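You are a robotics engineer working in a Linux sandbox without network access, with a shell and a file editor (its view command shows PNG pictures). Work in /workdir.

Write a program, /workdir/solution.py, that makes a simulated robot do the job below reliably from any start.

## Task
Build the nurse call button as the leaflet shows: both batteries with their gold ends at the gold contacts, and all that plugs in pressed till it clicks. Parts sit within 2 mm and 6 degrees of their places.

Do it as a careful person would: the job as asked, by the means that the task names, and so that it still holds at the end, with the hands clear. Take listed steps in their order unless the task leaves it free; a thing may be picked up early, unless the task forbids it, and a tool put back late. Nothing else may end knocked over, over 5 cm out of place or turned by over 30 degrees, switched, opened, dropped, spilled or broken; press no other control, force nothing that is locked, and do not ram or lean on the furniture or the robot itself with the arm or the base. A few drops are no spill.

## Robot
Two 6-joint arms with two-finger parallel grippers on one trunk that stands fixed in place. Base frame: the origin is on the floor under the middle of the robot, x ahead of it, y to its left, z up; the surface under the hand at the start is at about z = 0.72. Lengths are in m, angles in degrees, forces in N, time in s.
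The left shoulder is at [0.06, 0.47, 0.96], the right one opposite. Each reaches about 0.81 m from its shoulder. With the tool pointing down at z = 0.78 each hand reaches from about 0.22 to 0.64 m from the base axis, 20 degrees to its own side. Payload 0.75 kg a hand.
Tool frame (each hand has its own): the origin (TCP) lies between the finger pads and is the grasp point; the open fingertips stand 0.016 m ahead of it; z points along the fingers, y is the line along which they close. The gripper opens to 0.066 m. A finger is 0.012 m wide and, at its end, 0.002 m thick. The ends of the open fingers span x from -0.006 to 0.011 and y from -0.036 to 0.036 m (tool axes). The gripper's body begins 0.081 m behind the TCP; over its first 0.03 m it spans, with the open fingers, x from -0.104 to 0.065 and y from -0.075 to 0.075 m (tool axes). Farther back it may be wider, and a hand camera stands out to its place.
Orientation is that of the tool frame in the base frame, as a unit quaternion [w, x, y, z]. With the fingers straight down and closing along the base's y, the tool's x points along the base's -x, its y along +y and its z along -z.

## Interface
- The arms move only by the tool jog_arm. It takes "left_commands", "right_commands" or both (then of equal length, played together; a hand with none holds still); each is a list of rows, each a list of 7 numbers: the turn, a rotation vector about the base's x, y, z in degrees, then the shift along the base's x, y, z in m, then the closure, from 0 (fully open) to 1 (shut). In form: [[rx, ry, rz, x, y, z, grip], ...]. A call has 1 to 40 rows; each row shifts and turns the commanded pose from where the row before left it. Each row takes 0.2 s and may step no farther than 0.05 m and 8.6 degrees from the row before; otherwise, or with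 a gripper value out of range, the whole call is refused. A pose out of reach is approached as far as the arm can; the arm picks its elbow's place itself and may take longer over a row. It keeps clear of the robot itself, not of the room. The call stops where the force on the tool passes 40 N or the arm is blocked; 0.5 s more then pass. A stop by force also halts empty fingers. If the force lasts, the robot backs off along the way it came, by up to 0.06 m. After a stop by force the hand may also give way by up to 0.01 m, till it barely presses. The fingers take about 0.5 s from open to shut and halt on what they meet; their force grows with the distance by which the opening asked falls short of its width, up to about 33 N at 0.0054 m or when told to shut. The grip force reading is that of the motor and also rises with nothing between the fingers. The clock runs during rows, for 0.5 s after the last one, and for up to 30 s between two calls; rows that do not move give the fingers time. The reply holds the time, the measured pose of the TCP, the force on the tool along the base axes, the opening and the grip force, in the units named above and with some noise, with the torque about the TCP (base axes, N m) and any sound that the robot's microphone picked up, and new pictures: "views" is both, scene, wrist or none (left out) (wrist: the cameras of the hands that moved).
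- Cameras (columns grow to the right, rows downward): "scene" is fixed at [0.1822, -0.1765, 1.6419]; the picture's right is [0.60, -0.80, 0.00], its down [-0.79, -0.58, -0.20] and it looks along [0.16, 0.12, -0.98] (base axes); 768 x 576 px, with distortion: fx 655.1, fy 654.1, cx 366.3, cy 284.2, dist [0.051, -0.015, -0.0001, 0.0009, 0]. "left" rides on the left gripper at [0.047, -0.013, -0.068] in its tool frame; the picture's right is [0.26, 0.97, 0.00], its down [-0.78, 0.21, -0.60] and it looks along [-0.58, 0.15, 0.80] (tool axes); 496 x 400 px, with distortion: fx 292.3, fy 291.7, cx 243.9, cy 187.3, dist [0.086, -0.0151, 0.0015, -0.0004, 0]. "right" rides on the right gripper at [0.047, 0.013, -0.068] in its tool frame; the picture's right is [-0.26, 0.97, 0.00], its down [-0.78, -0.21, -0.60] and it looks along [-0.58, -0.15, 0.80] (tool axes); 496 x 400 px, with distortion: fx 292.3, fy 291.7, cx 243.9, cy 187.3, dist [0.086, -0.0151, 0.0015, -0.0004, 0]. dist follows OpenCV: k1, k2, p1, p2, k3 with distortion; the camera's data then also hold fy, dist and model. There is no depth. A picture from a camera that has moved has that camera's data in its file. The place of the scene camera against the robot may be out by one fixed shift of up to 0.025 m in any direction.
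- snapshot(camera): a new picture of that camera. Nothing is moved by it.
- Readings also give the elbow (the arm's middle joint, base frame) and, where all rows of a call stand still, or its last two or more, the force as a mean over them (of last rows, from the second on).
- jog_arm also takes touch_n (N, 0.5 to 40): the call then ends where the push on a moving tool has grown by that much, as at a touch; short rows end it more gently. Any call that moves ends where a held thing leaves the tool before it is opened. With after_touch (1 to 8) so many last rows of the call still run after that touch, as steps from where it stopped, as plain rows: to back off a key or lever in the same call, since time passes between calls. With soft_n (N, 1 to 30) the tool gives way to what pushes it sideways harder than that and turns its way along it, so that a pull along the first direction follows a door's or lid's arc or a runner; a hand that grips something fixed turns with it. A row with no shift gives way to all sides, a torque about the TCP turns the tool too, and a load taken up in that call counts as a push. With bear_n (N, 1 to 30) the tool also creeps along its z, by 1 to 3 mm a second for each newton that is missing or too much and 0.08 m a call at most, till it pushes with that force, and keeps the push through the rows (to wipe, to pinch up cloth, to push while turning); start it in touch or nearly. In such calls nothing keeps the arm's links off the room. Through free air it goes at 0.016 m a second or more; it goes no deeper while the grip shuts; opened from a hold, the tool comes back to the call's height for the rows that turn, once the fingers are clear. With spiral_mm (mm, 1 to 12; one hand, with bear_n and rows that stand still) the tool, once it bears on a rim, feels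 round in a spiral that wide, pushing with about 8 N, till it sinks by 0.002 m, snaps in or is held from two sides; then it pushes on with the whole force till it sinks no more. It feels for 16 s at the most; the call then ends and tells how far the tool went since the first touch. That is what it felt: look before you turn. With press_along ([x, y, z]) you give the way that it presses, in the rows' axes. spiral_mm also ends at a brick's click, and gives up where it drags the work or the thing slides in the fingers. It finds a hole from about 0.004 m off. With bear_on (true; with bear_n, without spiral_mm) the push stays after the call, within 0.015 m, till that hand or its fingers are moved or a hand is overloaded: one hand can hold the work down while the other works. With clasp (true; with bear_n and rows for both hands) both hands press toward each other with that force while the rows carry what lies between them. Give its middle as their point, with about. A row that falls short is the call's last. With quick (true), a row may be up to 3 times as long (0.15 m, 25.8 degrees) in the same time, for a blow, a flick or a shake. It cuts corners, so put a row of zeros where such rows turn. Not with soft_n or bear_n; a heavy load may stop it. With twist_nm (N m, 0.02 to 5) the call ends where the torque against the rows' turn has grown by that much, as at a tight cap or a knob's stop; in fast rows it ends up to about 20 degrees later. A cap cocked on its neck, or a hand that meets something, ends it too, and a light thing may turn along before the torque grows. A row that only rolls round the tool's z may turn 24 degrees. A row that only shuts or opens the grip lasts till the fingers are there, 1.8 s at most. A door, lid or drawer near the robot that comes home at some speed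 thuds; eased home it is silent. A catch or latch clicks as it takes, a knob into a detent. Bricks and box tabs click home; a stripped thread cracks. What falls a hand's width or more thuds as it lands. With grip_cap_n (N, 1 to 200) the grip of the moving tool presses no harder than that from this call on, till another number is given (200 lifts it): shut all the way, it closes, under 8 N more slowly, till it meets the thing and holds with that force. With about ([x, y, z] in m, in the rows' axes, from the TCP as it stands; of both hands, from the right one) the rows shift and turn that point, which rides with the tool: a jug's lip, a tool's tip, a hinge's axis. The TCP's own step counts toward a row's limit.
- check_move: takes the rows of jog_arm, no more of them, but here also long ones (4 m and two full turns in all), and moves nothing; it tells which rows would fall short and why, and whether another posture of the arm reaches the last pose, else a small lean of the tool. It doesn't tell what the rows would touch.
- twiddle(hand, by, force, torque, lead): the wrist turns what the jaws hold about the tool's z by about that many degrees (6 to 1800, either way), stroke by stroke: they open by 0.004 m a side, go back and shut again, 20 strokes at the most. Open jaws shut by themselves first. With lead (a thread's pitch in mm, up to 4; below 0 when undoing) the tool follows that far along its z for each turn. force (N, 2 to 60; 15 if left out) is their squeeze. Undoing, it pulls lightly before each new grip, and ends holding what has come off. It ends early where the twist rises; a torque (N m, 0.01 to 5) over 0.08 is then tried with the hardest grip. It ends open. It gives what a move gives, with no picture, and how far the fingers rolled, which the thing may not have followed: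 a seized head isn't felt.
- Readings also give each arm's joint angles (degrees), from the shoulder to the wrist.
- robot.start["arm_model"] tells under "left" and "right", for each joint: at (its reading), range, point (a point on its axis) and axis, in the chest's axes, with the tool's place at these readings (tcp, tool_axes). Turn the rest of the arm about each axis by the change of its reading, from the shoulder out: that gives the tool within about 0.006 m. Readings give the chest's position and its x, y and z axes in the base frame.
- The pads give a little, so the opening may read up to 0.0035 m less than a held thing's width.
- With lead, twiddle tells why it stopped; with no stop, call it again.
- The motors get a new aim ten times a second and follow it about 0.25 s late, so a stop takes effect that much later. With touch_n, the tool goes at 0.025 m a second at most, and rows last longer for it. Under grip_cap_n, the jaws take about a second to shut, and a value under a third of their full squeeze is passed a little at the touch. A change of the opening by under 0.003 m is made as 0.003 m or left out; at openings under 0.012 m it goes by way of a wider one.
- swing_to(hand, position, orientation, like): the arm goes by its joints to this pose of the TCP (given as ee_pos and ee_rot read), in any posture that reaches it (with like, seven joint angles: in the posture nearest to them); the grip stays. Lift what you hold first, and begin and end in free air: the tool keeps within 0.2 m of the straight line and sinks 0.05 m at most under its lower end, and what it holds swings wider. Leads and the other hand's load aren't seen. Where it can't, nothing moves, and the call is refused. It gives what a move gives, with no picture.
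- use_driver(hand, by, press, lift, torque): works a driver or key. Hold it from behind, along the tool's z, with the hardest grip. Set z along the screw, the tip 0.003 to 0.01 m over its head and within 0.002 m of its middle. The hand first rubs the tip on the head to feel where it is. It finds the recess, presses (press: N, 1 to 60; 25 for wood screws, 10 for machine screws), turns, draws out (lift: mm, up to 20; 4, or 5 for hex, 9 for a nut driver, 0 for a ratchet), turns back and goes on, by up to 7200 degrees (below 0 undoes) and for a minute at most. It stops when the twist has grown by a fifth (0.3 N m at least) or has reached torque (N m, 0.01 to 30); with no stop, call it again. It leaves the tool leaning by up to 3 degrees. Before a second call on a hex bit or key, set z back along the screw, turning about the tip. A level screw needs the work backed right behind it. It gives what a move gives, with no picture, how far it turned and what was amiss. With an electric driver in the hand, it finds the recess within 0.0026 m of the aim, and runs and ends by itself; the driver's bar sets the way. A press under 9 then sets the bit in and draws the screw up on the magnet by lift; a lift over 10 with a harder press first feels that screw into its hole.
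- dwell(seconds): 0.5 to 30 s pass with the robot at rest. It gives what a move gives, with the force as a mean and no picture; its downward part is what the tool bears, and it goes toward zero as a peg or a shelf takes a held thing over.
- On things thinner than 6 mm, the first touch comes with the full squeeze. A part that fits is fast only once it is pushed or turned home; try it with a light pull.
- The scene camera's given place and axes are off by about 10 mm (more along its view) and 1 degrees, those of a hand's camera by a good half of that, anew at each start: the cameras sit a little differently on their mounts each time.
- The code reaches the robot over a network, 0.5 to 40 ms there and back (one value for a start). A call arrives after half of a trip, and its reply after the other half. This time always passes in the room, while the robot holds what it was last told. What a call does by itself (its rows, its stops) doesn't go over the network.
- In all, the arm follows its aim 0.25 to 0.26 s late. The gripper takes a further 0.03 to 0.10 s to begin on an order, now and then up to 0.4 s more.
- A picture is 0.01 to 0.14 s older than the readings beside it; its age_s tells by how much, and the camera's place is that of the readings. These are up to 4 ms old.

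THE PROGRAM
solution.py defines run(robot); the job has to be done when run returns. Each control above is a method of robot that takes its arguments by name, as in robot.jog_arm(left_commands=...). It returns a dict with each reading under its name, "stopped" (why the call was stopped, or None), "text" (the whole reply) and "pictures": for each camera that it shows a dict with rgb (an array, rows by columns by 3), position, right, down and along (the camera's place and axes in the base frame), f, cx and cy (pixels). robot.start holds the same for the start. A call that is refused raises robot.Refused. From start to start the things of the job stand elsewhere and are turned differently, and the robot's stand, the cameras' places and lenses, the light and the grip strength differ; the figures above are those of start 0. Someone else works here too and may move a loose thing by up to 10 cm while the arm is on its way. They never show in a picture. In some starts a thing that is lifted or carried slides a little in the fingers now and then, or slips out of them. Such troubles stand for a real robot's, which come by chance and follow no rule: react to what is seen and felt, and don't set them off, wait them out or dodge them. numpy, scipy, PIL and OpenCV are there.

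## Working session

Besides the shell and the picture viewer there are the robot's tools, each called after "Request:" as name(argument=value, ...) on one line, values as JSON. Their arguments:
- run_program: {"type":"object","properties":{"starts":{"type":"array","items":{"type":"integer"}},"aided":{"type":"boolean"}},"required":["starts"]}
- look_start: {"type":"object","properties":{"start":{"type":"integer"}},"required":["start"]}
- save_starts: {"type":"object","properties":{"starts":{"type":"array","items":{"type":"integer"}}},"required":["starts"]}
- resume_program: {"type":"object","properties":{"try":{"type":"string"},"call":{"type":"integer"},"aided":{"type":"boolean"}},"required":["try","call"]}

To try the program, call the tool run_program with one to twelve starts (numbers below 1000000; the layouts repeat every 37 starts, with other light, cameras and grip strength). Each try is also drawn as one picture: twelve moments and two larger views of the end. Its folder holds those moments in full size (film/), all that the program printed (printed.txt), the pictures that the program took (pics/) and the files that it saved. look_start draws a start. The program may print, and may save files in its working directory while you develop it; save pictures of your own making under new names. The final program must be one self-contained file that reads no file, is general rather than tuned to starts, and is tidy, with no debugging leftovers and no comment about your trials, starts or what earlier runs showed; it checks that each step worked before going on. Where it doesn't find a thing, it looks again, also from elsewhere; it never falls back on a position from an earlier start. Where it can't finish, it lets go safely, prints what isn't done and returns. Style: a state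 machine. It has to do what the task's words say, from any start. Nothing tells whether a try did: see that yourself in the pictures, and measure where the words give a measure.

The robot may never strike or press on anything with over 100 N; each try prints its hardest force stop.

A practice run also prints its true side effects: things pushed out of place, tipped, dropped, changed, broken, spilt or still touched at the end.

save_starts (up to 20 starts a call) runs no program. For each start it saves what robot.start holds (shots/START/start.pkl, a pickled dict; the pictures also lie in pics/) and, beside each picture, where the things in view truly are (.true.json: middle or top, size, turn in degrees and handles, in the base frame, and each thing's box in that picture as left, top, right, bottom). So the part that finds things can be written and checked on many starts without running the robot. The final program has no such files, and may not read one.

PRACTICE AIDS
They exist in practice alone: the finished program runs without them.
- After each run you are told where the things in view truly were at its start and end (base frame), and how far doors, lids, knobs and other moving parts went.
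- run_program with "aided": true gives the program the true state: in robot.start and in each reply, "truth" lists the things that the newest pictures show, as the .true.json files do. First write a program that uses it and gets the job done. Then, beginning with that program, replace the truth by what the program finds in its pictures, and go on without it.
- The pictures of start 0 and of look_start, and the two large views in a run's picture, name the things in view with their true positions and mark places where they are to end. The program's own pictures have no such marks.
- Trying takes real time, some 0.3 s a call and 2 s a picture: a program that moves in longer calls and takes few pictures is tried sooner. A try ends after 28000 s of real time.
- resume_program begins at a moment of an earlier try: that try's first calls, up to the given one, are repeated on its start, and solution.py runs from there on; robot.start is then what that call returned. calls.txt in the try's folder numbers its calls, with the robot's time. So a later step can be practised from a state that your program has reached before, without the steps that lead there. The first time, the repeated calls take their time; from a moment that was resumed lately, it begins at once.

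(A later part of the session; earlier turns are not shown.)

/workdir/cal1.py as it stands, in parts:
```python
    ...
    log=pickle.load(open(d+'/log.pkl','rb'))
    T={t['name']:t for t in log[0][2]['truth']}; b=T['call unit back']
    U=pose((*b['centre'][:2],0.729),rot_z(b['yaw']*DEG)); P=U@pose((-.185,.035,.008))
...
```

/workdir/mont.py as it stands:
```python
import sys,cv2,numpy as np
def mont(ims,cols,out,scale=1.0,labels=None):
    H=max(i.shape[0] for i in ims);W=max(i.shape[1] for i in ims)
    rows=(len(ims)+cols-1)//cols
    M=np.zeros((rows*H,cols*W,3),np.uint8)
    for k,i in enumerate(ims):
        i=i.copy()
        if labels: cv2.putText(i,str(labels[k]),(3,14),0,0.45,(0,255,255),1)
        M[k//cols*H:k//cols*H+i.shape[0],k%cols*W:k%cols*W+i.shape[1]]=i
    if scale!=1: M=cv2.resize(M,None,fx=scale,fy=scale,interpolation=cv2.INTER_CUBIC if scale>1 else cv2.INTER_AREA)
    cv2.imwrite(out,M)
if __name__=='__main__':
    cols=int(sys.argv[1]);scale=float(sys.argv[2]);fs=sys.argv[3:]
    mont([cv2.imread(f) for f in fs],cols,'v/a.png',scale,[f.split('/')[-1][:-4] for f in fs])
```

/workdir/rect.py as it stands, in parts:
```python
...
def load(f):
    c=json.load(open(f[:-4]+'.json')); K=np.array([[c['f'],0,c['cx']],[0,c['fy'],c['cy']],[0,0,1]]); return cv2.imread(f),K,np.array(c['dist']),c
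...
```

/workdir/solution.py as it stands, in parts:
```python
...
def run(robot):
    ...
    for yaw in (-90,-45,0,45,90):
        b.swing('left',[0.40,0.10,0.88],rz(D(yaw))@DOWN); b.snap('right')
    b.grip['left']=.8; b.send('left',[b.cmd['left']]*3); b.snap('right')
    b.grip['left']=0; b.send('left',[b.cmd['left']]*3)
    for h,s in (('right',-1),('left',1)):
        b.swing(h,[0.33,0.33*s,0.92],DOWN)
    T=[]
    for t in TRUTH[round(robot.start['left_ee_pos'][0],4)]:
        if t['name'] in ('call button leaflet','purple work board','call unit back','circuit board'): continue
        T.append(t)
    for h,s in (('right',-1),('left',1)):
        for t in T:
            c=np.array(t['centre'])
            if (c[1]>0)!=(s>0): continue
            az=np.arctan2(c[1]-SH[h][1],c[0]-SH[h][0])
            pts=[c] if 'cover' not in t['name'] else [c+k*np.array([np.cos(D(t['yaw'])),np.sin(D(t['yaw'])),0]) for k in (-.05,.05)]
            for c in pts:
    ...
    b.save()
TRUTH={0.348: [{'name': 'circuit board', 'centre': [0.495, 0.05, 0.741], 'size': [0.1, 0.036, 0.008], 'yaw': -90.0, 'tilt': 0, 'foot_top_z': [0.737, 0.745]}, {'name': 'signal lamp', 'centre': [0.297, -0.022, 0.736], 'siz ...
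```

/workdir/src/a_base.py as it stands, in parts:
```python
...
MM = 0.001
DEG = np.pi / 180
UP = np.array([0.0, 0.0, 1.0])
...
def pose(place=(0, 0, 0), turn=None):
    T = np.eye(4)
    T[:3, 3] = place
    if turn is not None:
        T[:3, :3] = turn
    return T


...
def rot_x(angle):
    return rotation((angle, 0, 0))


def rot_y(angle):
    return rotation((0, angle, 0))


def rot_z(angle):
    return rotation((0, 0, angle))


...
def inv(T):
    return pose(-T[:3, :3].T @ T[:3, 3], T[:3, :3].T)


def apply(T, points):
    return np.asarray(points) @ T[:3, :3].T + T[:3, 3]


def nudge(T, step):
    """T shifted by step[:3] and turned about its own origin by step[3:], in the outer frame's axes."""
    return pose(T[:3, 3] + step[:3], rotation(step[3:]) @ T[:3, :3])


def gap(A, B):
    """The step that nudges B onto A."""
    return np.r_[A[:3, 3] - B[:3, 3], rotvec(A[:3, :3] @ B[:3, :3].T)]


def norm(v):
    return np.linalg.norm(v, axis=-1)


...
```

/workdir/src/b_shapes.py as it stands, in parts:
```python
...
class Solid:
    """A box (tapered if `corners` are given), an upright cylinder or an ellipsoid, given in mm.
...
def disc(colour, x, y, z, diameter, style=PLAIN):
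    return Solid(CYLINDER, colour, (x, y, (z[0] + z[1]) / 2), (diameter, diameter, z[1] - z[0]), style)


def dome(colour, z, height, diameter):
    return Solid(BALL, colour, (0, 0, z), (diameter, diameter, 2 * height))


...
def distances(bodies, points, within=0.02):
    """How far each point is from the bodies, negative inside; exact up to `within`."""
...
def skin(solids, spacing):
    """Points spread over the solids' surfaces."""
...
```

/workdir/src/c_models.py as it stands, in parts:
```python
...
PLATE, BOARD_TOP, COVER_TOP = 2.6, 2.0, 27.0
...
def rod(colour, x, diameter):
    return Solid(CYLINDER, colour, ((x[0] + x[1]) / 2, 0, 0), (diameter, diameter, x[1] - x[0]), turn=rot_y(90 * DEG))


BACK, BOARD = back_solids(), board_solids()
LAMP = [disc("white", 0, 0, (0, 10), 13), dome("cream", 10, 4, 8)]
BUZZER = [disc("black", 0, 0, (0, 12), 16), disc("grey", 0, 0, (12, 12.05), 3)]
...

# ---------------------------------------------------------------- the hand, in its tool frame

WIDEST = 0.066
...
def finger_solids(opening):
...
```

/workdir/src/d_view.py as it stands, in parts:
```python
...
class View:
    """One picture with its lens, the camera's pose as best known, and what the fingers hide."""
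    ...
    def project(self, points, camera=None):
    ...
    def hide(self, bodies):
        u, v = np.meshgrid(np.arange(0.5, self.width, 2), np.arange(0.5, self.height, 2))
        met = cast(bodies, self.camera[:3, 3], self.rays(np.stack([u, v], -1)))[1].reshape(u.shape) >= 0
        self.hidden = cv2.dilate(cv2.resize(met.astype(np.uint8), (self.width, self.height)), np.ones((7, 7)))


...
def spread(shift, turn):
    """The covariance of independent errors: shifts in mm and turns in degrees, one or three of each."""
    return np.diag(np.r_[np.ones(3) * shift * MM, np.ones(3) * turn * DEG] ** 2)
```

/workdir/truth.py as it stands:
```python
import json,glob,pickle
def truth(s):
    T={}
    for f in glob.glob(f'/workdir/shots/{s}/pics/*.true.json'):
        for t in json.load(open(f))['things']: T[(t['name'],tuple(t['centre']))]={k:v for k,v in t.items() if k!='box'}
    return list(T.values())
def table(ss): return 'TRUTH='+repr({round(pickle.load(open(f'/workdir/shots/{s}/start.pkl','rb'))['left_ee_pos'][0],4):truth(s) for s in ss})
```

View /workdir/v/a.png

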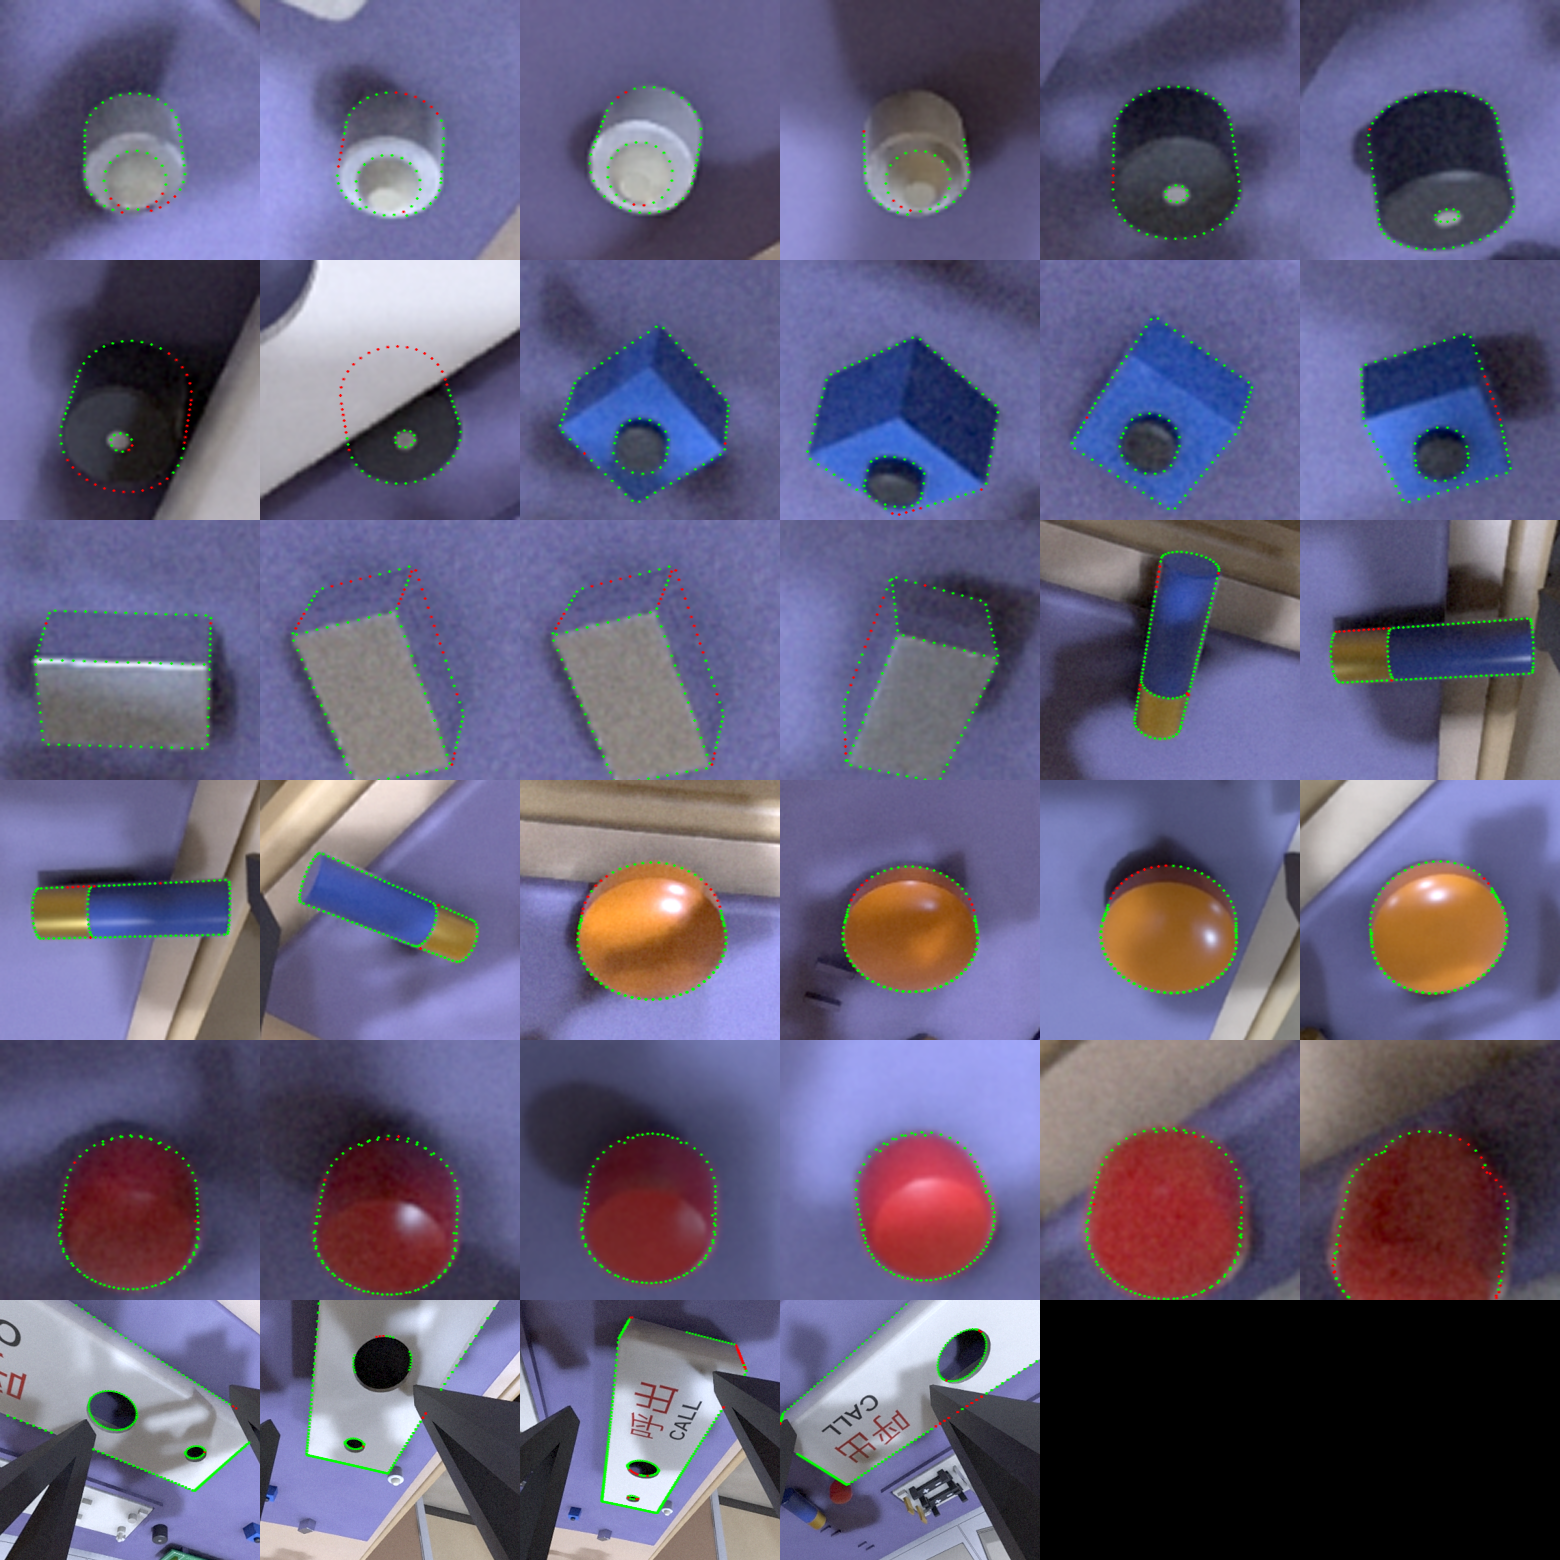

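```bash
cd /workdir; python3 - <<'E'
s=open('src/c_models.py').read()
a=s.index('LAMP = ['); b=s.index('# ---------------------------------------------------------------- the hand')
s=s[:a]+'''LAMP = [disc("white", 0, 0, (0, 9.5), 13), dome("cream", 10.5, 3.5, 8)]
BUZZER = [disc("black", 0, 0, (0, 12), 16), disc("grey", 0, 0, (12, 12.05), 2.8)]
SWITCH = [box("blue", 0, 0, (0, 11), 14, 14), disc("black", 0, 0, (11, 13.7), 6.3)]
RADIO = [box("grey", 0, 0, (0, 12), 12, 20, SHINY)]
BATTERY = [rod("blue", (-25, 10.1), 13.8), rod("gold", (10.1, 25), 13.8)]
COVER = [box("white", 0, 0, (0, COVER_TOP), 170, 57.5),
         disc("hole", -12, 0, (COVER_TOP - 2.1, COVER_TOP + 0.02), 24.5, HOLLOW),
         disc("hole", -64.3, 0, (COVER_TOP - 2.1, COVER_TOP + 0.02), 12, HOLLOW)]
LENS = [disc("red", 0, 0, (0, 5), 12), disc("red", 0, 0, (5, 14.9), 18), dome("red", 14.9, 2.1, 17.7)]
KEY = [disc("orange", 0, 0, (0, 7), 24), disc("orange", 0, 0, (7, 15), 36), dome("orange", 15, 2, 35.7)]


'''+s[b:]
open('src/c_models.py','w').write(s)
from truth import *
import numpy as np
o=[]
for k in range(37):
    T={t['name']:t for t in truth(k)}; b=T['call unit back']; a=np.radians(b['yaw']); R=np.array([[np.cos(a),np.sin(a)],[-np.sin(a),np.cos(a)]])
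    l=T['call button leaflet']; o.append((k,*np.round(R@(np.array(l['centre'][:2])-b['centre'][:2])*1000).astype(int).tolist(),int(l['yaw']-b['yaw'])))
print([x for x in o if x[1:]!=(0,185,0)], {tuple({t['name']:t for t in truth(k)}['call button leaflet']['size']) for k in range(37)})
E
cat > src/e_belief.py <<'E'


# ---------------------------------------------------------------- what is known, and how well

def moved(value, step):
    return nudge(value, step) if value.ndim == 2 else value + step


class Belief:
    """An extended Kalman filter over poses and joint errors, six numbers to a key."""

    def __init__(self):
        self.value, self.slot, self.cov = {}, {}, np.zeros((0, 0))

    def linearise(self, function, keys):
        """The pose that `function` gives now, and how it depends on the keys."""
        base, H = function(), np.zeros((6, len(self.cov)))
        for key in keys:
            kept = self.value[key]
            for i, step in enumerate(1e-5 * np.eye(6)):
                self.value[key] = moved(kept, step)
                H[:, self.slot[key].start + i] = gap(function(), base) / 1e-5
            self.value[key] = kept
        return base, H

    def define(self, key, function, keys, noise):
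        """Makes `key` what `function` gives from `keys`, with new errors of covariance `noise`."""
        if key not in self.slot:
            self.slot[key] = slice(len(self.cov), len(self.cov) + 6)
            self.cov = np.pad(self.cov, (0, 6))
        self.value[key], H = self.linearise(function, keys)
        slot, cross = self.slot[key], H @ self.cov
        self.cov[slot], self.cov[:, slot] = cross, cross.T
        self.cov[slot, slot] = cross @ H.T + noise

    def loosen(self, key, noise):
        self.cov[self.slot[key], self.slot[key]] += noise

    def fade(self, key, keep, sigma):
        """Lets an error that comes and goes forget all but the share `keep` of itself."""
        slot = self.slot[key]
        self.value[key] = self.value[key] * keep
        self.cov[slot] *= keep[:, None]
        self.cov[:, slot] *= keep
        self.loosen(key, np.diag((1 - keep ** 2) * sigma ** 2))

    def update(self, H, information, pull, floor):
        """Takes in a measurement in information form, trusted no better than the covariance `floor`."""
        soften = np.linalg.inv(np.eye(6) + information @ floor)
        information, pull = soften @ information, soften @ pull
        cross = self.cov @ H.T
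        gain = cross @ np.linalg.inv(np.eye(6) + information @ H @ cross)
        step = gain @ pull
        self.cov -= gain @ information @ cross.T
        self.cov = (self.cov + self.cov.T) / 2
        for key, slot in self.slot.items():
            self.value[key] = moved(self.value[key], step[slot])
E
cat > src/f_arm.py <<'E'


# ---------------------------------------------------------------- the arms

UPPER_ARM, FOREARM, HAND = np.array([0.05955, 0, 0.3]), 0.3, 0.1998
DOWN = np.diag([-1.0, 1.0, -1.0])
JOINT_LOW, JOINT_HIGH = np.array([[-150, -60, 24, -125, 16, -168], [150, 67, 165, 125, 120, 168]]) * DEG
JOINT_ERROR = np.array([0.9, 0.5, 0.5, 2.3, 1.0, 3.2]) * DEG
JOINT_SLACK = np.array([0.06, 0.05, 0.05, 0.2, 0.2, 0.2]) * DEG
STIFFNESS = np.array([43, 265, 227, 10, 37, 10.0])


class Trouble(Exception):
    """A step that did not work out; the job decides how to go on."""


def arm_pose(shoulder, q, jacobian=False):
    turns = [rot_z(q[0])]
    for rot, angle in zip((rot_y, rot_y, rot_z, rot_y, rot_z), q[1:]):
        turns.append(turns[-1] @ rot(angle))
    elbow = shoulder + turns[1] @ UPPER_ARM
    wrist = elbow + turns[2][:, 2] * FOREARM
    T = pose(wrist + turns[5][:, 2] * HAND, turns[5])
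    if not jacobian:
        return T
    axes = np.array([turn[:, k] for turn, k in zip(turns, (2, 1, 1, 2, 1, 2))])
    return np.c_[np.cross(axes, T[:3, 3] - np.array([shoulder, shoulder, elbow, wrist, wrist, wrist])), axes].T


def arm_joints(shoulder, T):
    """The elbow-up joint angles for one tool pose or a stack of them; the arm is stretched where it falls short."""
    R = T[..., :3, :3]
    x, y, z = np.moveaxis(T[..., :3, 3] - R[..., 2] * HAND - shoulder, -1, 0)
    upper, crank = norm(UPPER_ARM), np.arctan2(UPPER_ARM[0], UPPER_ARM[2])
    bend = np.arccos(np.clip((x * x + y * y + z * z - upper ** 2 - FOREARM ** 2) / (2 * upper * FOREARM), -1, 1))
    waist = np.arctan2(y, x)
    lift = np.arctan2(np.hypot(x, y), z) - np.arctan2(FOREARM * np.sin(bend), upper + FOREARM * np.cos(bend))
    c, s, cp, sp = np.cos(waist), np.sin(waist), np.cos(lift + bend), np.sin(lift + bend)
    M = np.stack([np.stack(row, -1) for row in ((c * cp, s * cp, -sp), (-s, c, 0 * c), (c * sp, s * sp, cp))], -2) @ R
    return np.stack([waist, lift - crank, bend + crank, np.arctan2(M[..., 1, 2], M[..., 0, 2]),
                     np.arccos(np.clip(M[..., 2, 2], -1, 1)), np.arctan2(M[..., 2, 1], -M[..., 2, 0])], -1)


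def sag(q):
    """How far each joint's command must lie from it to bear the arm's weight."""
    upper, fore = np.sin(q[1] + 0.196), np.sin(q[1] + q[2])
    return np.array([0, 0.4 - 0.44 * upper - 1.48 * fore, -0.5 * fore, 0, 0, 0]) * DEG


def friction(q):
    """How much farther it must lie to make the joint move."""
    return np.array([0.25, 0.31 + 0.55 * abs(np.sin(q[1] + 0.196)), 0.4, 0.1, 0.1, 0.25]) * DEG


class Arm:
    """One arm: where its tool and camera truly are, and moves that make up for its soft, sticky joints."""

    def __init__(self, rig, side):
        self.rig, self.side, self.belief = rig, side, rig.belief
        start = rig.robot.start
        self.shoulder = start["chest position"] + start["arm_model"][side]["point"][1] @ np.array(start["chest axes"])
        self.outward = np.sign(self.shoulder[1])
        self.keys = self.errors, self.slack, self.mount = [(side, name) for name in ("errors", "slack", "mount")]
        self.belief.define(self.errors, lambda: np.zeros(6), [], np.diag(JOINT_ERROR ** 2))
        self.belief.define(self.slack, lambda: np.zeros(6), [], np.diag(JOINT_SLACK ** 2))
        self.joints = None
        self.read(start)
        mount = inv(self.reading) @ View(start["pictures"][side]).read
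        self.belief.define(self.mount, lambda: mount, [], spread((4.5, 4.5, 6), 0.5))
        self.command, self.anchored = self.reading, False
        self.opening, self.held = WIDEST, None
        self.trim, self.drag = np.zeros(6), np.zeros(6)

    def read(self, reply):
        w, x, y, z = reply[self.side + "_ee_rot"]
        self.reading = pose(reply[self.side + "_ee_pos"], Rotation.from_quat((x, y, z, w)).as_matrix())
        joints = arm_joints(self.shoulder, self.reading)
        if self.joints is not None:
            self.belief.fade(self.slack, np.exp(-np.abs(joints - self.joints) / (12 * DEG)), JOINT_SLACK)
        self.joints, self.gap = joints, reply[self.side + "_finger_gap"]
        self.force = np.array(reply.get(self.side + "_mean force", reply[self.side + "_force"]))

    def error(self):
        return self.belief.value[self.errors] + self.belief.value[self.slack]

    def tool(self):
        return arm_pose(self.shoulder, self.joints + self.error())

    def camera(self):
        return self.tool() @ self.belief.value[self.mount]

    def solve(self, T):
        """The joint readings at which the tool truly has the pose T."""
        return arm_joints(self.shoulder, T) - self.error()

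    def anchor(self, T):
        """Swings to a pose in free air, which also tells exactly what the arm is commanded to do."""
        q = self.solve(T) + sag(self.solve(T))
        self.command = arm_pose(self.shoulder, q)
        x, y, z, w = Rotation.from_matrix(self.command[:3, :3]).as_quat()
        like = q / DEG * ((-1, 1, 1, -1, 1, -1) if self.side == "left" else 1)
        self.rig.call("swing_to", hand=self.side, position=self.command[:3, 3].tolist(),
                      orientation=np.array([w, x, y, z]).tolist(), like=np.insert(like, 2, 0).tolist())
        self.anchored, self.trim, self.drag = True, np.zeros(6), np.zeros(6)

    def send(self, commands, openings=None):
        """Plays joint commands as rows, split where a step would be too long."""
        rows, q = [], arm_joints(self.shoulder, self.command)
        for k, target in enumerate(commands):
            self.opening = self.opening if openings is None else openings[k]
            closure = float(np.clip(1 - self.opening / WIDEST, 0, 1))
            for n in range(1, 99):
                poses = [self.command] + [arm_pose(self.shoulder, q + (target - q) * (i + 1) / n) for i in range(n)]
                steps = np.array([gap(b, a) for a, b in zip(poses, poses[1:])])
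                if norm(steps[:, :3]).max() < 0.045 and norm(steps[:, 3:]).max() < 8.3 * DEG:
                    break
            rows += [[*(step[3:] / DEG).tolist(), *step[:3].tolist(), closure] for step in steps]
            self.command, q = poses[-1], target
        for first in range(0, len(rows), 40):
            reply = self.rig.call("jog_arm", views="none", **{self.side + "_commands": rows[first:first + 40]})
            if reply["stopped"]:
                self.command, self.anchored = arm_pose(self.shoulder, self.joints + sag(self.joints)), False
                self.trim, self.drag = np.zeros(6), np.zeros(6)
                raise Trouble(f"the {self.side} arm was stopped: {reply['stopped']}")

    def drive(self, q, drag=None, load=0):
        """The command that brings the joints to q against weight and friction, and pushes with the force `load`."""
        push = arm_pose(self.shoulder, q, True)[:3].T @ (load * np.ones(3)) / STIFFNESS
        return q + sag(q) + friction(q) * (self.drag if drag is None else drag) + self.trim + push

    def follow(self, path, rest=1):
        """Moves through a list of joint readings."""
        commands, last = [], self.joints
        for q in path:
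            self.drag = np.clip(self.drag + (q - last) / (0.1 * DEG), -1, 1)
            commands.append(self.drive(q))
            last = q
        self.send(commands + commands[-1:] * rest)

    def line(self, T, step=0.012):
        """Joint readings along the straight way to the pose T."""
        here = self.tool()
        way = gap(T, here)
        n = int(max(norm(way[:3]) / step, norm(way[3:]) / (6 * DEG))) + 1
        return [self.solve(nudge(here, way * (k + 1) / n)) for k in range(n)]

    def move(self, T, step=0.012):
        self.follow(self.line(T, step))

    def settle(self, T, point, tolerance, tries=6):
        """Corrects until `point` of the tool is where the pose T puts it; returns what is left."""
        for attempt in range(tries + 1):
            miss = apply(T, point) - apply(self.tool(), point)
            if attempt == tries or norm(miss * (1, 1, 0.5)) < tolerance and norm(gap(T, self.tool())[3:]) < 1.2 * DEG:
                return norm(miss)
            goal = self.solve(T)
            short = goal - self.joints
            self.trim += np.clip(0.6 * short * (short * self.drag > 0), -0.3 * DEG, 0.3 * DEG)
            self.follow([goal])

    def grip(self, opening, pace=0.008):
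        steps = np.linspace(self.opening, opening, int(abs(opening - self.opening) / pace) + 2)[1:]
        self.send([arm_joints(self.shoulder, self.command)] * (len(steps) + 1), [*steps, opening])


class Rig:
    """The robot: passes calls on, keeps both arms' readings and listens for sounds."""

    def __init__(self, robot):
        self.robot, self.belief, self.heard = robot, Belief(), []
        self.arms = [Arm(self, side) for side in ("left", "right")]

    def call(self, control, **arguments):
        try:
            reply = getattr(self.robot, control)(**arguments)
        except self.robot.Refused as refusal:
            raise Trouble(f"{control} was refused: {refusal}") from refusal
        for arm in self.arms:
            if arm.side + "_ee_pos" in reply:
                arm.read(reply)
        self.heard += [line for line in reply.get("text", "").lower().splitlines() if "sound" in line or "click" in line]
        return reply
E
```

```text
Traceback (most recent call last):
  File "<stdin>", line 22, in <module>
KeyError: 'call button leaflet'
```

```bash
cd /workdir; python3 - <<'E'
from truth import *
import numpy as np
o=[]
for k in range(37):
    T={t['name']:t for t in truth(k)}; b=T['call unit back']; a=np.radians(b['yaw']); R=np.array([[np.cos(a),np.sin(a)],[-np.sin(a),np.cos(a)]])
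    l=T.get('call button leaflet')
    if l: o.append((k,*np.round(R@(np.array(l['centre'][:2])-b['centre'][:2])*1000).astype(int).tolist(),int(l['yaw']-b['yaw']),l['size'][1]))
print([x for x in o if x[1:]!=(0,185,0,.193)],len(o),[k for k in range(37) if len(truth(k))<13])
E
cat > src/g_parts.py <<'E'


# ---------------------------------------------------------------- the parts, their places and how to hold them

class Grip:
    """A way to hold a part: the tool's pose in the part's frame, with the fingertips' middle at `point` (mm)."""

    def __init__(self, width, point, yaw=0, pitch=0, roll=0, cost=0.0):
        turn = rot_z(yaw * DEG) @ rot_y(pitch * DEG) @ rot_x(roll * DEG) @ DOWN
        self.tool = pose(np.array(point) * MM - turn @ FINGERTIP, turn)
        self.width = width * MM
        self.cost = cost + (pitch / 25) ** 2 + (roll / 4) ** 2


def grips(width, height, yaws=(0,), shifts=(0,), rolls=(0,)):
    return [Grip(width, (shift, 0, height), yaw, pitch, roll, (shift / 25) ** 2)
            for yaw in yaws for shift in shifts for pitch in range(-48, 49, 8) for roll in rolls]


def turns(count, rot=rot_z):
    return np.array([pose(turn=rot(2 * np.pi * k / count)) for k in range(count)])


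class Thing:
    """Something on the table. A part also has its place in a host, the turns that leave it the same, its grips
    and how far above its place it first meets the host (mm)."""

    def __init__(self, name, solids, host=None, place=(0, 0, 0), alike=turns(1), holds=(), entry=0):
        self.name, self.solids, self.host, self.alike, self.grips = name, solids, host, alike, holds
        self.place, self.entry = pose(np.array(place) * MM), entry * MM
        self.points = skin(solids[:1] if host is None else solids, 4 * MM if holds else 20 * MM)
        self.centre = (self.points.min(0) + self.points.max(0)) / 2
        self.radius = norm(self.points - self.centre).max()
        self.known, self.holder, self.seated = False, None, False


def job_things():
    """The work board, the back, and the parts in the leaflet's order."""
    mat = Thing("work board", MAT)
    back = Thing("back", BACK, mat)
    board = Thing("circuit board", BOARD, back, (-29, 0, PLATE + 6), turns(1),
                  grips(36, -2, (0, 180), (-24, -12, 0, 12, 24), (-4, 0, 4)), 7)
    cover = Thing("cover", COVER, back, (0, 0, PLATE), turns(1),
                  grips(58, 17, (0, 180), (-36, -18, 0, 18, 36), (-4, 0, 4)), 6)
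    rolls, top = (-9, -5, 0, 5, 9), BOARD_TOP
    return [
        mat, back, board,
        Thing("buzzer", BUZZER, board, (-11, 0, top), turns(24), grips(16, 6), 6),
        Thing("lamp", LAMP, board, (-35, 0, top), turns(24), grips(13, 5), 6),
        Thing("radio", RADIO, board, (40.5, -5, top), turns(2),
              grips(20, 6, (0,), rolls=rolls) + grips(12, 6, (90,), rolls=rolls), 6),
        Thing("switch", SWITCH, board, (17, 0, top), turns(4), grips(14, 5.5, rolls=rolls), 6),
        *[Thing("battery", BATTERY, back, (53, y, PLATE + 13), turns(36, rot_x), grips(14, -2, (0, 180)), 9)
          for y in (12.3, -12.3)],
        cover,
        Thing("lens", LENS, cover, (-64.3, 0, COVER_TOP - 5), turns(24), grips(18, 9.5), 5),
        Thing("key", KEY, cover, (-12, 0, COVER_TOP - 7), turns(24), grips(36, 10.5), 7)]
E
cat > src/h_scene.py <<'E'


# ---------------------------------------------------------------- keeping track of the scene

LEAFLET = [Solid(BOX, "white", (0, 187, 122), (430, 8, 330), MUTE, rot_x(-36 * DEG))]


class Scene:
    """Where the things are. A loose thing's pose is kept in the base frame, a held one's in its hand's."""

    def __init__(self, rig):
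        self.rig, self.belief = rig, rig.belief
        self.things = job_things()
        self.mat, self.back, *self.parts = self.things

    def pose(self, thing):
        value = self.belief.value[thing]
        return thing.holder.tool() @ value if thing.holder else value

    def keys(self, thing):
        return [thing] + (thing.holder.keys[:2] if thing.holder else [])

    def seat(self, part):
        return self.pose(part.host) @ part.place

    def put(self, thing, T, noise, on=None):
        """Takes the thing to lie at T, as surely as `noise` says against the thing `on` which it rests."""
        on = on or self.mat
        local = inv(self.pose(on)) @ T
        self.let_go(thing)
        self.belief.define(thing, lambda: self.pose(on) @ local, [on], noise)
        thing.known = True

    def take(self, arm, part):
        self.belief.define(part, lambda: inv(arm.tool()) @ self.pose(part), arm.keys[:2] + [part], 0)
        part.holder, arm.held = arm, part

    def let_go(self, part):
        if part.holder:
            self.belief.define(part, lambda: self.pose(part), self.keys(part), 0)
            part.holder.held = part.holder = None

    def bodies(self, *without):
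        return [(t.solids, self.pose(t)) for t in self.things if t.known and t not in without] + \
            ([(LEAFLET, self.pose(self.mat))] if self.mat.known else [])

    def view(self, arm, picture=None):
        view = View(picture or self.rig.call("snapshot", camera=arm.side)["pictures"][arm.side])
        view.arm, view.camera = arm, arm.camera()
        view.fingers = (finger_solids(arm.gap), arm.tool())
        view.hide([view.fingers])
        return view

    def measure(self, view, solids, others, locate, keys, tries=1, least=0.5):
        """Fits solids to the picture, whose pose `locate` gives from the keys, and learns from it if they are there."""
        arm = view.arm
        camera = view.camera = arm.camera()
        frame, H = self.belief.linearise(lambda: camera @ inv(arm.camera()) @ locate(), {*arm.keys, *keys})
        doubt = H @ self.belief.cov @ H.T + spread(0.15, 0.15)
        prior = np.linalg.inv(doubt)
        points = apply(frame, np.array([solid.frame[:3, 3] for solid in solids[:1]]) + CUBE * solids[0].half)
        draws = np.random.default_rng(0).multivariate_normal(np.zeros(6), doubt, max(tries, 8))
        blur = np.median([norm(view.project(apply(nudge(frame, d) @ inv(frame), points)) - view.project(points))
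                          for d in draws])
        reaches = [reach for reach in (24, 14, 8) if reach < 4 * blur + 1] + [5, 3, 2]
        best = Fit(frame)
        for k in range(tries):
            result = fit(view, solids, others, frame, prior, reaches, start=nudge(frame, draws[k] * (k > 0)))
            best = max(result, best, key=lambda f: f.found * f.support)
            if best.support > 0.8:
                break
        step = gap(best.frame, frame)
        best.surprise = np.sqrt(step @ prior @ step)
        best.good = best.support >= least and best.found >= 10 and best.surprise < 6
        if best.good:
            self.belief.update(H, best.information, (prior + best.information) @ step, spread(0.15, 0.15))
            view.camera = arm.camera()
        return best

    def track(self, view, thing, tries=1, least=0.5):
        others = self.bodies(thing) + [(view.fingers[0], view.arm.tool())]
        return self.measure(view, thing.solids, others, lambda: self.pose(thing), self.keys(thing), tries, least)

    def calibrate(self, view):
        """Finds how the camera sits on its hand from the outlines of the open fingers."""
        hidden, view.hidden = view.hidden, np.zeros_like(view.hidden)
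        arm = view.arm
        backdrop = [([box("table", 0, 0, (300, 310), 3000, 3000)], arm.camera())]
        result = self.measure(view, view.fingers[0], backdrop, arm.tool, [], tries=25, least=0.6)
        view.hide([(view.fingers[0], arm.tool())])
        return result
E
cat > src/j_plan.py <<'E'


# ---------------------------------------------------------------- choosing poses and ways

BODY_POINTS = skin(HAND_BODY, 14 * MM)
PARKING = np.array([0.2, 0.0, -0.01])


@functools.lru_cache(maxsize=64)
def hand_points(opening_mm):
    """Points on the hand, and the room that each needs beyond itself."""
    fingers = finger_solids(opening_mm * MM)
    points = np.vstack([skin(fingers[::2], 3 * MM), skin(fingers[1::2], 10 * MM), BODY_POINTS])
    return points, 0.4 * MM + 0.05 * norm((points - FINGERTIP) * (1, 0.5, 1))


def raised(T, height):
    return pose(T[:3, 3] + UP * height, T[:3, :3])


def strain(arm, tools):
    """What it costs the arm to hold these tool poses; infinite where it can't."""
    q = arm.solve(tools)
    room = np.minimum(q - JOINT_LOW, JOINT_HIGH - q) / DEG
    cost = (np.clip(1 - room / (10, 6, 10, 50, 15, 15), 0, 1) ** 2 * (1, 4, 2, 2, 1, 1)).sum(-1)
    lean = np.arccos(np.clip(-tools[..., 2, 2], -1, 1))
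    slant = np.arccos(np.clip(-(tools[..., :3, :3] @ arm.belief.value[arm.mount][:3, 2])[..., 2], -1, 1))
    cost += (lean / (35 * DEG)) ** 2 + (np.maximum(slant - 40 * DEG, 0) / (15 * DEG)) ** 2 + (q[..., 5] / np.pi) ** 2 * 0.3
    return np.where((room > 0).all(-1) & (lean < 60 * DEG), cost, np.inf)


def clearance(bodies, tool, opening, lifts=(0, 0.008, 0.02, 0.04)):
    """The room to spare for the hand at this pose and on its way down to it."""
    points, margin = hand_points(round(opening / MM))
    points = apply(tool, points)
    return (distances(bodies, np.vstack([points + UP * lift for lift in lifts])) - np.tile(margin, len(lifts))).min()


def cheapest(costs, extra, limit=np.inf, most=400):
    """The index with the least cost plus `extra(index)`, which is dear to reckon, and that sum."""
    best, least = None, limit
    for index in np.argsort(costs)[:most]:
        if costs[index] >= least:
            break
        total = costs[index] + extra(index)
        if total < least:
            best, least = index, total
    return best, least if best is not None else np.inf


def best_pose(arm, tools, opening, bodies, costs=0):
    """The best of these tool poses that the arm reaches and the hand has room at, and its cost."""
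    def crowding(index):
        room = clearance(bodies, tools[index], opening)
        return np.inf if room < 0 else 3 * max(1 - room / (3 * MM), 0) ** 2

    index, cost = cheapest(strain(arm, tools) + costs, crowding, most=60)
    return (None if index is None else tools[index]), cost


def gaping(grip, slack):
    return min(grip.width + 2 * slack, WIDEST)


class Carry:
    """A plan to take a part from one pose to another with one hand and one grip."""

    def __init__(self, arms, part, source, target, bodies, holds=None):
        options = [(arm, grip) for arm in arms for grip in holds or part.grips]
        tools = np.array([grip.tool for grip in holds or part.grips])[:, None]
        bounds = np.concatenate([sum(strain(arm, T @ part.alike @ tools).min(1) for T in (source, target)) for arm in arms])
        picks = {}

        def hindrance(index):
            arm, grip = options[index]
            _, cost = best_pose(arm, target @ part.alike @ grip.tool, gaping(grip, 2 * MM), bodies)
            if cost < np.inf:
                picks[index], more = best_pose(arm, source @ part.alike @ grip.tool, gaping(grip, 3.5 * MM), bodies)
                cost += more
            return cost - bounds[index]

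        index, self.cost = cheapest(bounds + [grip.cost for _, grip in options], hindrance, most=120)
        self.target = target
        if index is not None:
            self.arm, self.grip = options[index]
            self.hold = inv(source) @ picks[index]


def travel(scene, arm, goal):
    """Takes the tool to `goal`: up, across at a height that clears everything, and down."""
    here, floor = arm.tool(), scene.pose(scene.mat)[2, 3]
    points = hand_points(round(arm.opening / MM))[0][::3]
    if arm.held:
        points = np.vstack([points, apply(scene.belief.value[arm.held], arm.held.points)])
    bodies = scene.bodies(arm.held)
    lows = [apply(T, points)[:, 2].min() for T in (here, goal)]
    for height in max(floor + 0.042, min(lows)) + np.array([0, 0.015, 0.03, 0.06, 0.1, 0.15, 0.2]):
        ends = [raised(T, max(height - low, 0)) for T, low in zip((here, goal), lows)]
        a, b = (arm.solve(T) for T in ends)
        count = int(max(np.abs(b - a) / (np.array([3.5, 3.5, 3.5, 6, 6, 7]) * DEG))) + 1
        path = [a + (b - a) * k / count for k in range(count + 1)]
        swept = np.vstack([apply(arm_pose(arm.shoulder, q + arm.error()), points) for q in path])
        room = min(0.012, *(distances(bodies, apply(T, points)).min() - MM for T in ends))
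        if swept[:, 2].min() > floor + 0.036 and distances(bodies, swept).min() > max(room, 4 * MM):
            break
    else:
        raise Trouble("no free way for the arm")
    down = [arm.solve(nudge(ends[1], gap(goal, ends[1]) * k / 4)) for k in range(1, 5) if lows[1] < height]
    if not arm.anchored:
        arm.move(raised(ends[0], 0.01))
        arm.anchor(raised(ends[0], 0.02))
    arm.follow(arm.line(ends[0], 0.015) + path + path[-1:] + down)


def park(scene, arm):
    goal = pose(arm.shoulder + PARKING, DOWN)
    if norm(gap(goal, arm.tool())[:3]) > 0.03:
        travel(scene, arm, goal)
E
sed -i '1i import functools\n' src/a_base.py
cat > t2.py <<'E'
exec(open('dev.py').read())
from truth import truth
NAMES={'circuit board':'circuit board','round buzzer':'buzzer','signal lamp':'lamp','radio module':'radio','push switch':'switch','battery cell':'battery','call unit cover':'cover','lamp lens':'lens','round call key':'key'}
class R: pass
for s in map(int,sys.argv[1:]):
    r=R(); r.start=pickle.load(open(f'shots/{s}/start.pkl','rb')); rig=Rig(r); sc=Scene(rig); T=truth(s); b=[t for t in T if 'back' in t['name']][0]
    U=pose((*b['centre'][:2],.729),rot_z(b['yaw']*DEG)); rig.belief.define(sc.mat,lambda:U,[],spread(1,.1)); sc.mat.known=True; sc.put(sc.back,U,spread(1,.1))
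    for t in T:
        if t['name'] in NAMES:
            p=[p for p in sc.parts if p.name==NAMES[t['name']] and not p.known][0]; sc.put(p,pose(t['centre'],rot_z(t['yaw']*DEG))@pose(-p.centre),spread(1,1))
    out=[]; t0=time.time()
    for p in sc.parts:
        if not p.known: continue
        c=Carry(rig.arms,p,sc.pose(p),sc.seat(p),sc.bodies(p))
        out.append(p.name[:4]+(' --' if c.cost==np.inf else ' %s%d/%d %.0f'%(c.arm.side[0],np.degrees(np.arcsin(c.grip.tool[:3,2]@np.cross(c.grip.tool[:3,1],UP))),np.degrees(np.arcsin(c.grip.tool[2,1])),c.cost)))
        sc.put(p,sc.seat(p),spread(1,1))
    print(s,' | '.join(out),'%.0fs'%(time.time()-t0))
E
python3 t2.py $(seq 0 36)
```

```text
[(2, 31, 187, 0, 0.193), (5, -11, 187, 0, 0.193), (8, 20, 191, 0, 0.193), (10, 27, 192, 0, 0.193), (17, 9, 189, 0, 0.193), (19, 9, 186, 0, 0.193), (20, -6, 192, 0, 0.193), (21, 2, 188, 0, 0.193), (22, -11, 185, 0, 0.193), (23, -1, 187, 0, 0.193), (25, 6, 187, 0, 0.193), (26, -15, 188, 1, 0.193), (28, -11, 189, 0, 0.193), (30, 18, 189, -1, 0.193)] 33 [1, 27, 32, 34]
0 circ r-32/0 10 | buzz r8/0 0 | lamp r0/0 0 | radi r-24/0 7 | swit r-16/0 2 | batt r0/0 0 | batt r0/0 0 | cove r0/0 0 | lens r0/0 0 | key r0/0 0 1s
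1 circ -- | buzz r-8/0 0 | lamp r-24/0 4 | radi r0/0 1 | swit r-16/0 1 | batt r0/0 0 | batt r0/0 0 | cove r0/0 0 | lens r-8/0 0 | key r0/0 0 1s
2 circ l-24/0 6 | buzz l-24/0 2 | lamp l-16/0 1 | radi l-39/-3 11 | swit l-32/-4 8 | batt r0/0 0 | batt r0/0 0 | cove r-16/0 2 | lens l-16/0 1 | key r-16/0 2 1s
3 circ l-24/0 6 | buzz l-24/0 2 | lamp l-32/0 6 | radi l-39/-3 9 | swit r-24/0 2 | batt r0/0 0 | batt r0/0 0 | cove r-16/0 2 | lens r-24/0 4 | key r-16/0 2 1s
4 circ l0/0 0 | buzz l0/0 0 | lamp l0/0 0 | radi l-16/0 2 | swit l-8/0 0 | batt r0/0 0 | batt r0/0 0 | cove l-8/0 1 | lens l-24/0 3 | key r-16/0 2 1s
5 circ l0/0 0 | buzz l0/0 0 | lamp l0/0 0 | radi l8/0 1 | swit l0/0 0 | batt -- | batt r0/0 5 | cove l8/0 0 | lens r-39/0 11 | key -- 1s
6 circ l-16/0 2 | buzz l-8/0 1 | lamp l8/0 1 | radi l-32/0 4 | swit l-24/0 2 | batt r0/0 2 | batt r0/0 3 | cove l-24/0 3 | lens r-39/0 8 | key r-24/0 5 2s
7 circ l-32/0 9 | buzz l-24/0 2 | lamp l-16/0 2 | radi l-32/-7 15 | swit l-32/4 8 | batt r8/0 5 | batt r-8/0 2 | cove l-31/-3 7 | lens l-16/0 1 | key -- 1s
8 circ l-16/0 2 | buzz l-8/0 1 | lamp l8/0 1 | radi l-24/0 4 | swit l-24/0 2 | batt r0/0 2 | batt r0/0 1 | cove l-16/-3 3 | lens l8/0 0 | key l-24/0 5 1s
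9 circ -- | buzz r-24/0 3 | lamp r-24/0 3 | radi r-24/0 5 | swit r-24/-4 5 | batt r0/0 0 | batt r0/0 0 | cove r-8/0 0 | lens r-16/0 1 | key r-8/0 1 1s
10 circ l-24/0 5 | buzz r-8/0 0 | lamp l-16/0 2 | radi r-16/-4 3 | swit r-16/0 2 | batt r0/0 0 | batt r-8/0 0 | cove r0/0 0 | lens r-8/0 0 | key r0/0 0 1s
11 circ l-24/0 6 | buzz r-24/0 2 | lamp l-16/0 2 | radi l-39/-3 11 | swit l-32/-4 8 | batt r0/0 0 | batt r0/0 0 | cove r-16/0 2 | lens r-24/0 4 | key r-16/0 2 1s
12 circ l-16/0 2 | buzz l-8/0 1 | lamp -- | radi r16/0 4 | swit l-24/0 2 | batt r0/0 0 | batt r0/0 0 | cove r8/0 0 | lens l-8/0 0 | key r-8/0 1 3s
13 circ l0/0 0 | buzz l0/0 0 | lamp l0/0 0 | radi l0/0 1 | swit l0/0 0 | batt r0/0 0 | batt r0/0 0 | cove l0/0 0 | lens r-24/0 3 | key r8/0 1 1s
14 circ -- | buzz r-24/0 2 | lamp r-16/0 1 | radi r0/0 1 | swit r0/0 0 | batt r0/0 0 | batt r0/0 0 | cove r8/0 0 | lens r-8/0 0 | key r0/0 0 1s
15 circ l0/0 1 | buzz l0/0 0 | lamp l0/0 1 | radi l-16/0 2 | swit l-8/0 0 | batt -- | batt r-8/0 2 | cove -- | lens l0/0 0 | key -- 1s
16 circ l-24/0 5 | buzz r-16/0 1 | lamp r-16/0 1 | radi r0/0 1 | swit r-32/4 7 | batt r0/0 0 | batt r0/0 0 | cove r0/0 0 | lens r-8/0 0 | key r0/0 0 2s
17 circ l-24/0 5 | buzz l-24/0 2 | lamp r8/0 0 | radi l-39/-3 11 | swit r0/0 0 | batt r0/0 0 | batt r0/0 0 | cove r0/0 0 | lens r-8/0 0 | key r0/0 0 1s
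18 circ l0/0 0 | buzz l-8/0 1 | lamp l0/0 0 | radi l-16/0 2 | swit l-8/0 0 | batt l8/0 6 | batt r-8/0 3 | cove l-8/0 1 | lens l-16/0 1 | key r-16/0 2 4s
19 circ l-16/0 2 | buzz l-8/0 1 | lamp l8/0 1 | radi l-24/0 4 | swit l-24/0 2 | batt r0/0 1 | batt r0/0 1 | cove l-24/0 3 | lens r-39/0 8 | key r-24/0 5 1s
20 circ r-32/0 10 | buzz r0/0 0 | lamp l-32/0 5 | radi r-24/4 6 | swit r-8/0 0 | batt r0/0 0 | batt r0/0 0 | cove r0/0 0 | lens r-8/0 0 | key r0/0 0 2s
21 circ l-16/0 2 | buzz l-8/0 1 | lamp l8/0 1 | radi l-32/0 4 | swit l-24/0 2 | batt r0/0 2 | batt r0/0 1 | cove l-24/0 3 | lens l8/0 0 | key r-24/0 5 1s
22 circ l-16/0 2 | buzz l-8/0 1 | lamp l8/0 1 | radi l-32/0 4 | swit l-24/0 2 | batt r0/0 2 | batt r0/0 1 | cove l-24/0 3 | lens r-39/0 8 | key r-24/0 5 2s
23 circ l0/0 1 | buzz l0/0 0 | lamp l0/0 0 | radi l-16/0 2 | swit l8/0 0 | batt r0/0 0 | batt r0/0 0 | cove l-8/0 1 | lens l-24/0 3 | key r-16/0 2 1s
24 circ l-16/0 2 | buzz r0/0 0 | lamp l8/0 1 | radi r-16/0 3 | swit l-24/0 2 | batt r0/0 0 | batt r0/0 0 | cove r0/0 0 | lens r0/0 0 | key r0/0 1 1s
25 circ l8/0 1 | buzz l-8/0 0 | lamp l0/0 0 | radi -- | swit l8/0 2 | batt -- | batt r0/0 1 | cove l8/0 2 | lens r-24/0 3 | key r-24/0 4 2s
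26 circ l-16/0 2 | buzz l-8/0 1 | lamp l-16/0 1 | radi l-24/0 4 | swit l-24/0 2 | batt r0/0 2 | batt r0/0 1 | cove -- | lens r-39/0 9 | key r-24/0 5 1s
27 circ l-16/0 3 | buzz l-16/0 1 | lamp l-8/0 1 | radi l-24/-4 5 | swit l-16/4 3 | batt -- | batt r-16/0 5 | cove l-16/-3 3 | lens l-24/0 3 | key -- 1s
28 circ l-24/0 5 | buzz l-24/0 2 | lamp l-16/0 2 | radi r24/0 8 | swit l-32/-4 8 | batt r0/0 0 | batt r0/0 0 | cove r-16/0 2 | lens r-24/0 4 | key r-16/0 2 1s
29 circ l-16/0 2 | buzz l-8/0 1 | lamp l8/0 1 | radi l-24/4 6 | swit l-24/0 2 | batt r0/0 2 | batt r0/0 1 | cove l-24/0 3 | lens r-39/0 8 | key r-24/0 5 1s
30 circ -- | buzz r-16/0 1 | lamp l-24/0 4 | radi r8/0 2 | swit -- | batt r0/0 0 | batt r0/0 0 | cove r8/0 0 | lens r-16/0 1 | key r-8/0 1 1s
31 circ l0/0 0 | buzz r0/0 0 | lamp l0/0 0 | radi l-8/0 1 | swit l0/0 0 | batt r0/0 0 | batt r0/0 0 | cove r0/0 0 | lens r0/0 0 | key r0/0 0 1s
32 circ -- | buzz l-32/0 4 | lamp l-24/0 4 | radi r-32/4 13 | swit -- | batt r0/0 2 | batt r0/0 1 | cove r-31/3 5 | lens r-39/0 8 | key r-24/0 5 1s
33 circ r-32/0 10 | buzz r0/0 0 | lamp r-16/0 1 | radi -- | swit r-8/0 0 | batt r0/0 0 | batt r0/0 0 | cove r0/0 0 | lens r0/0 0 | key r0/0 0 8s
34 circ -- | buzz r-24/0 2 | lamp l-39/0 9 | radi -- | swit r-24/0 4 | batt r0/0 0 | batt r0/0 0 | cove -- | lens r-24/0 4 | key r-16/0 2 1s
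35 circ l-16/0 2 | buzz l-8/0 1 | lamp l-32/0 5 | radi l-24/0 4 | swit l-24/0 2 | batt r0/0 2 | batt r0/0 1 | cove -- | lens r-39/0 8 | key r-24/0 5 1s
36 circ l0/0 0 | buzz l0/0 0 | lamp l0/0 0 | radi l-16/0 2 | swit l-8/0 0 | batt r0/0 0 | batt r0/0 0 | cove l-8/0 1 | lens r-32/0 5 | key r-16/0 2 1s
```

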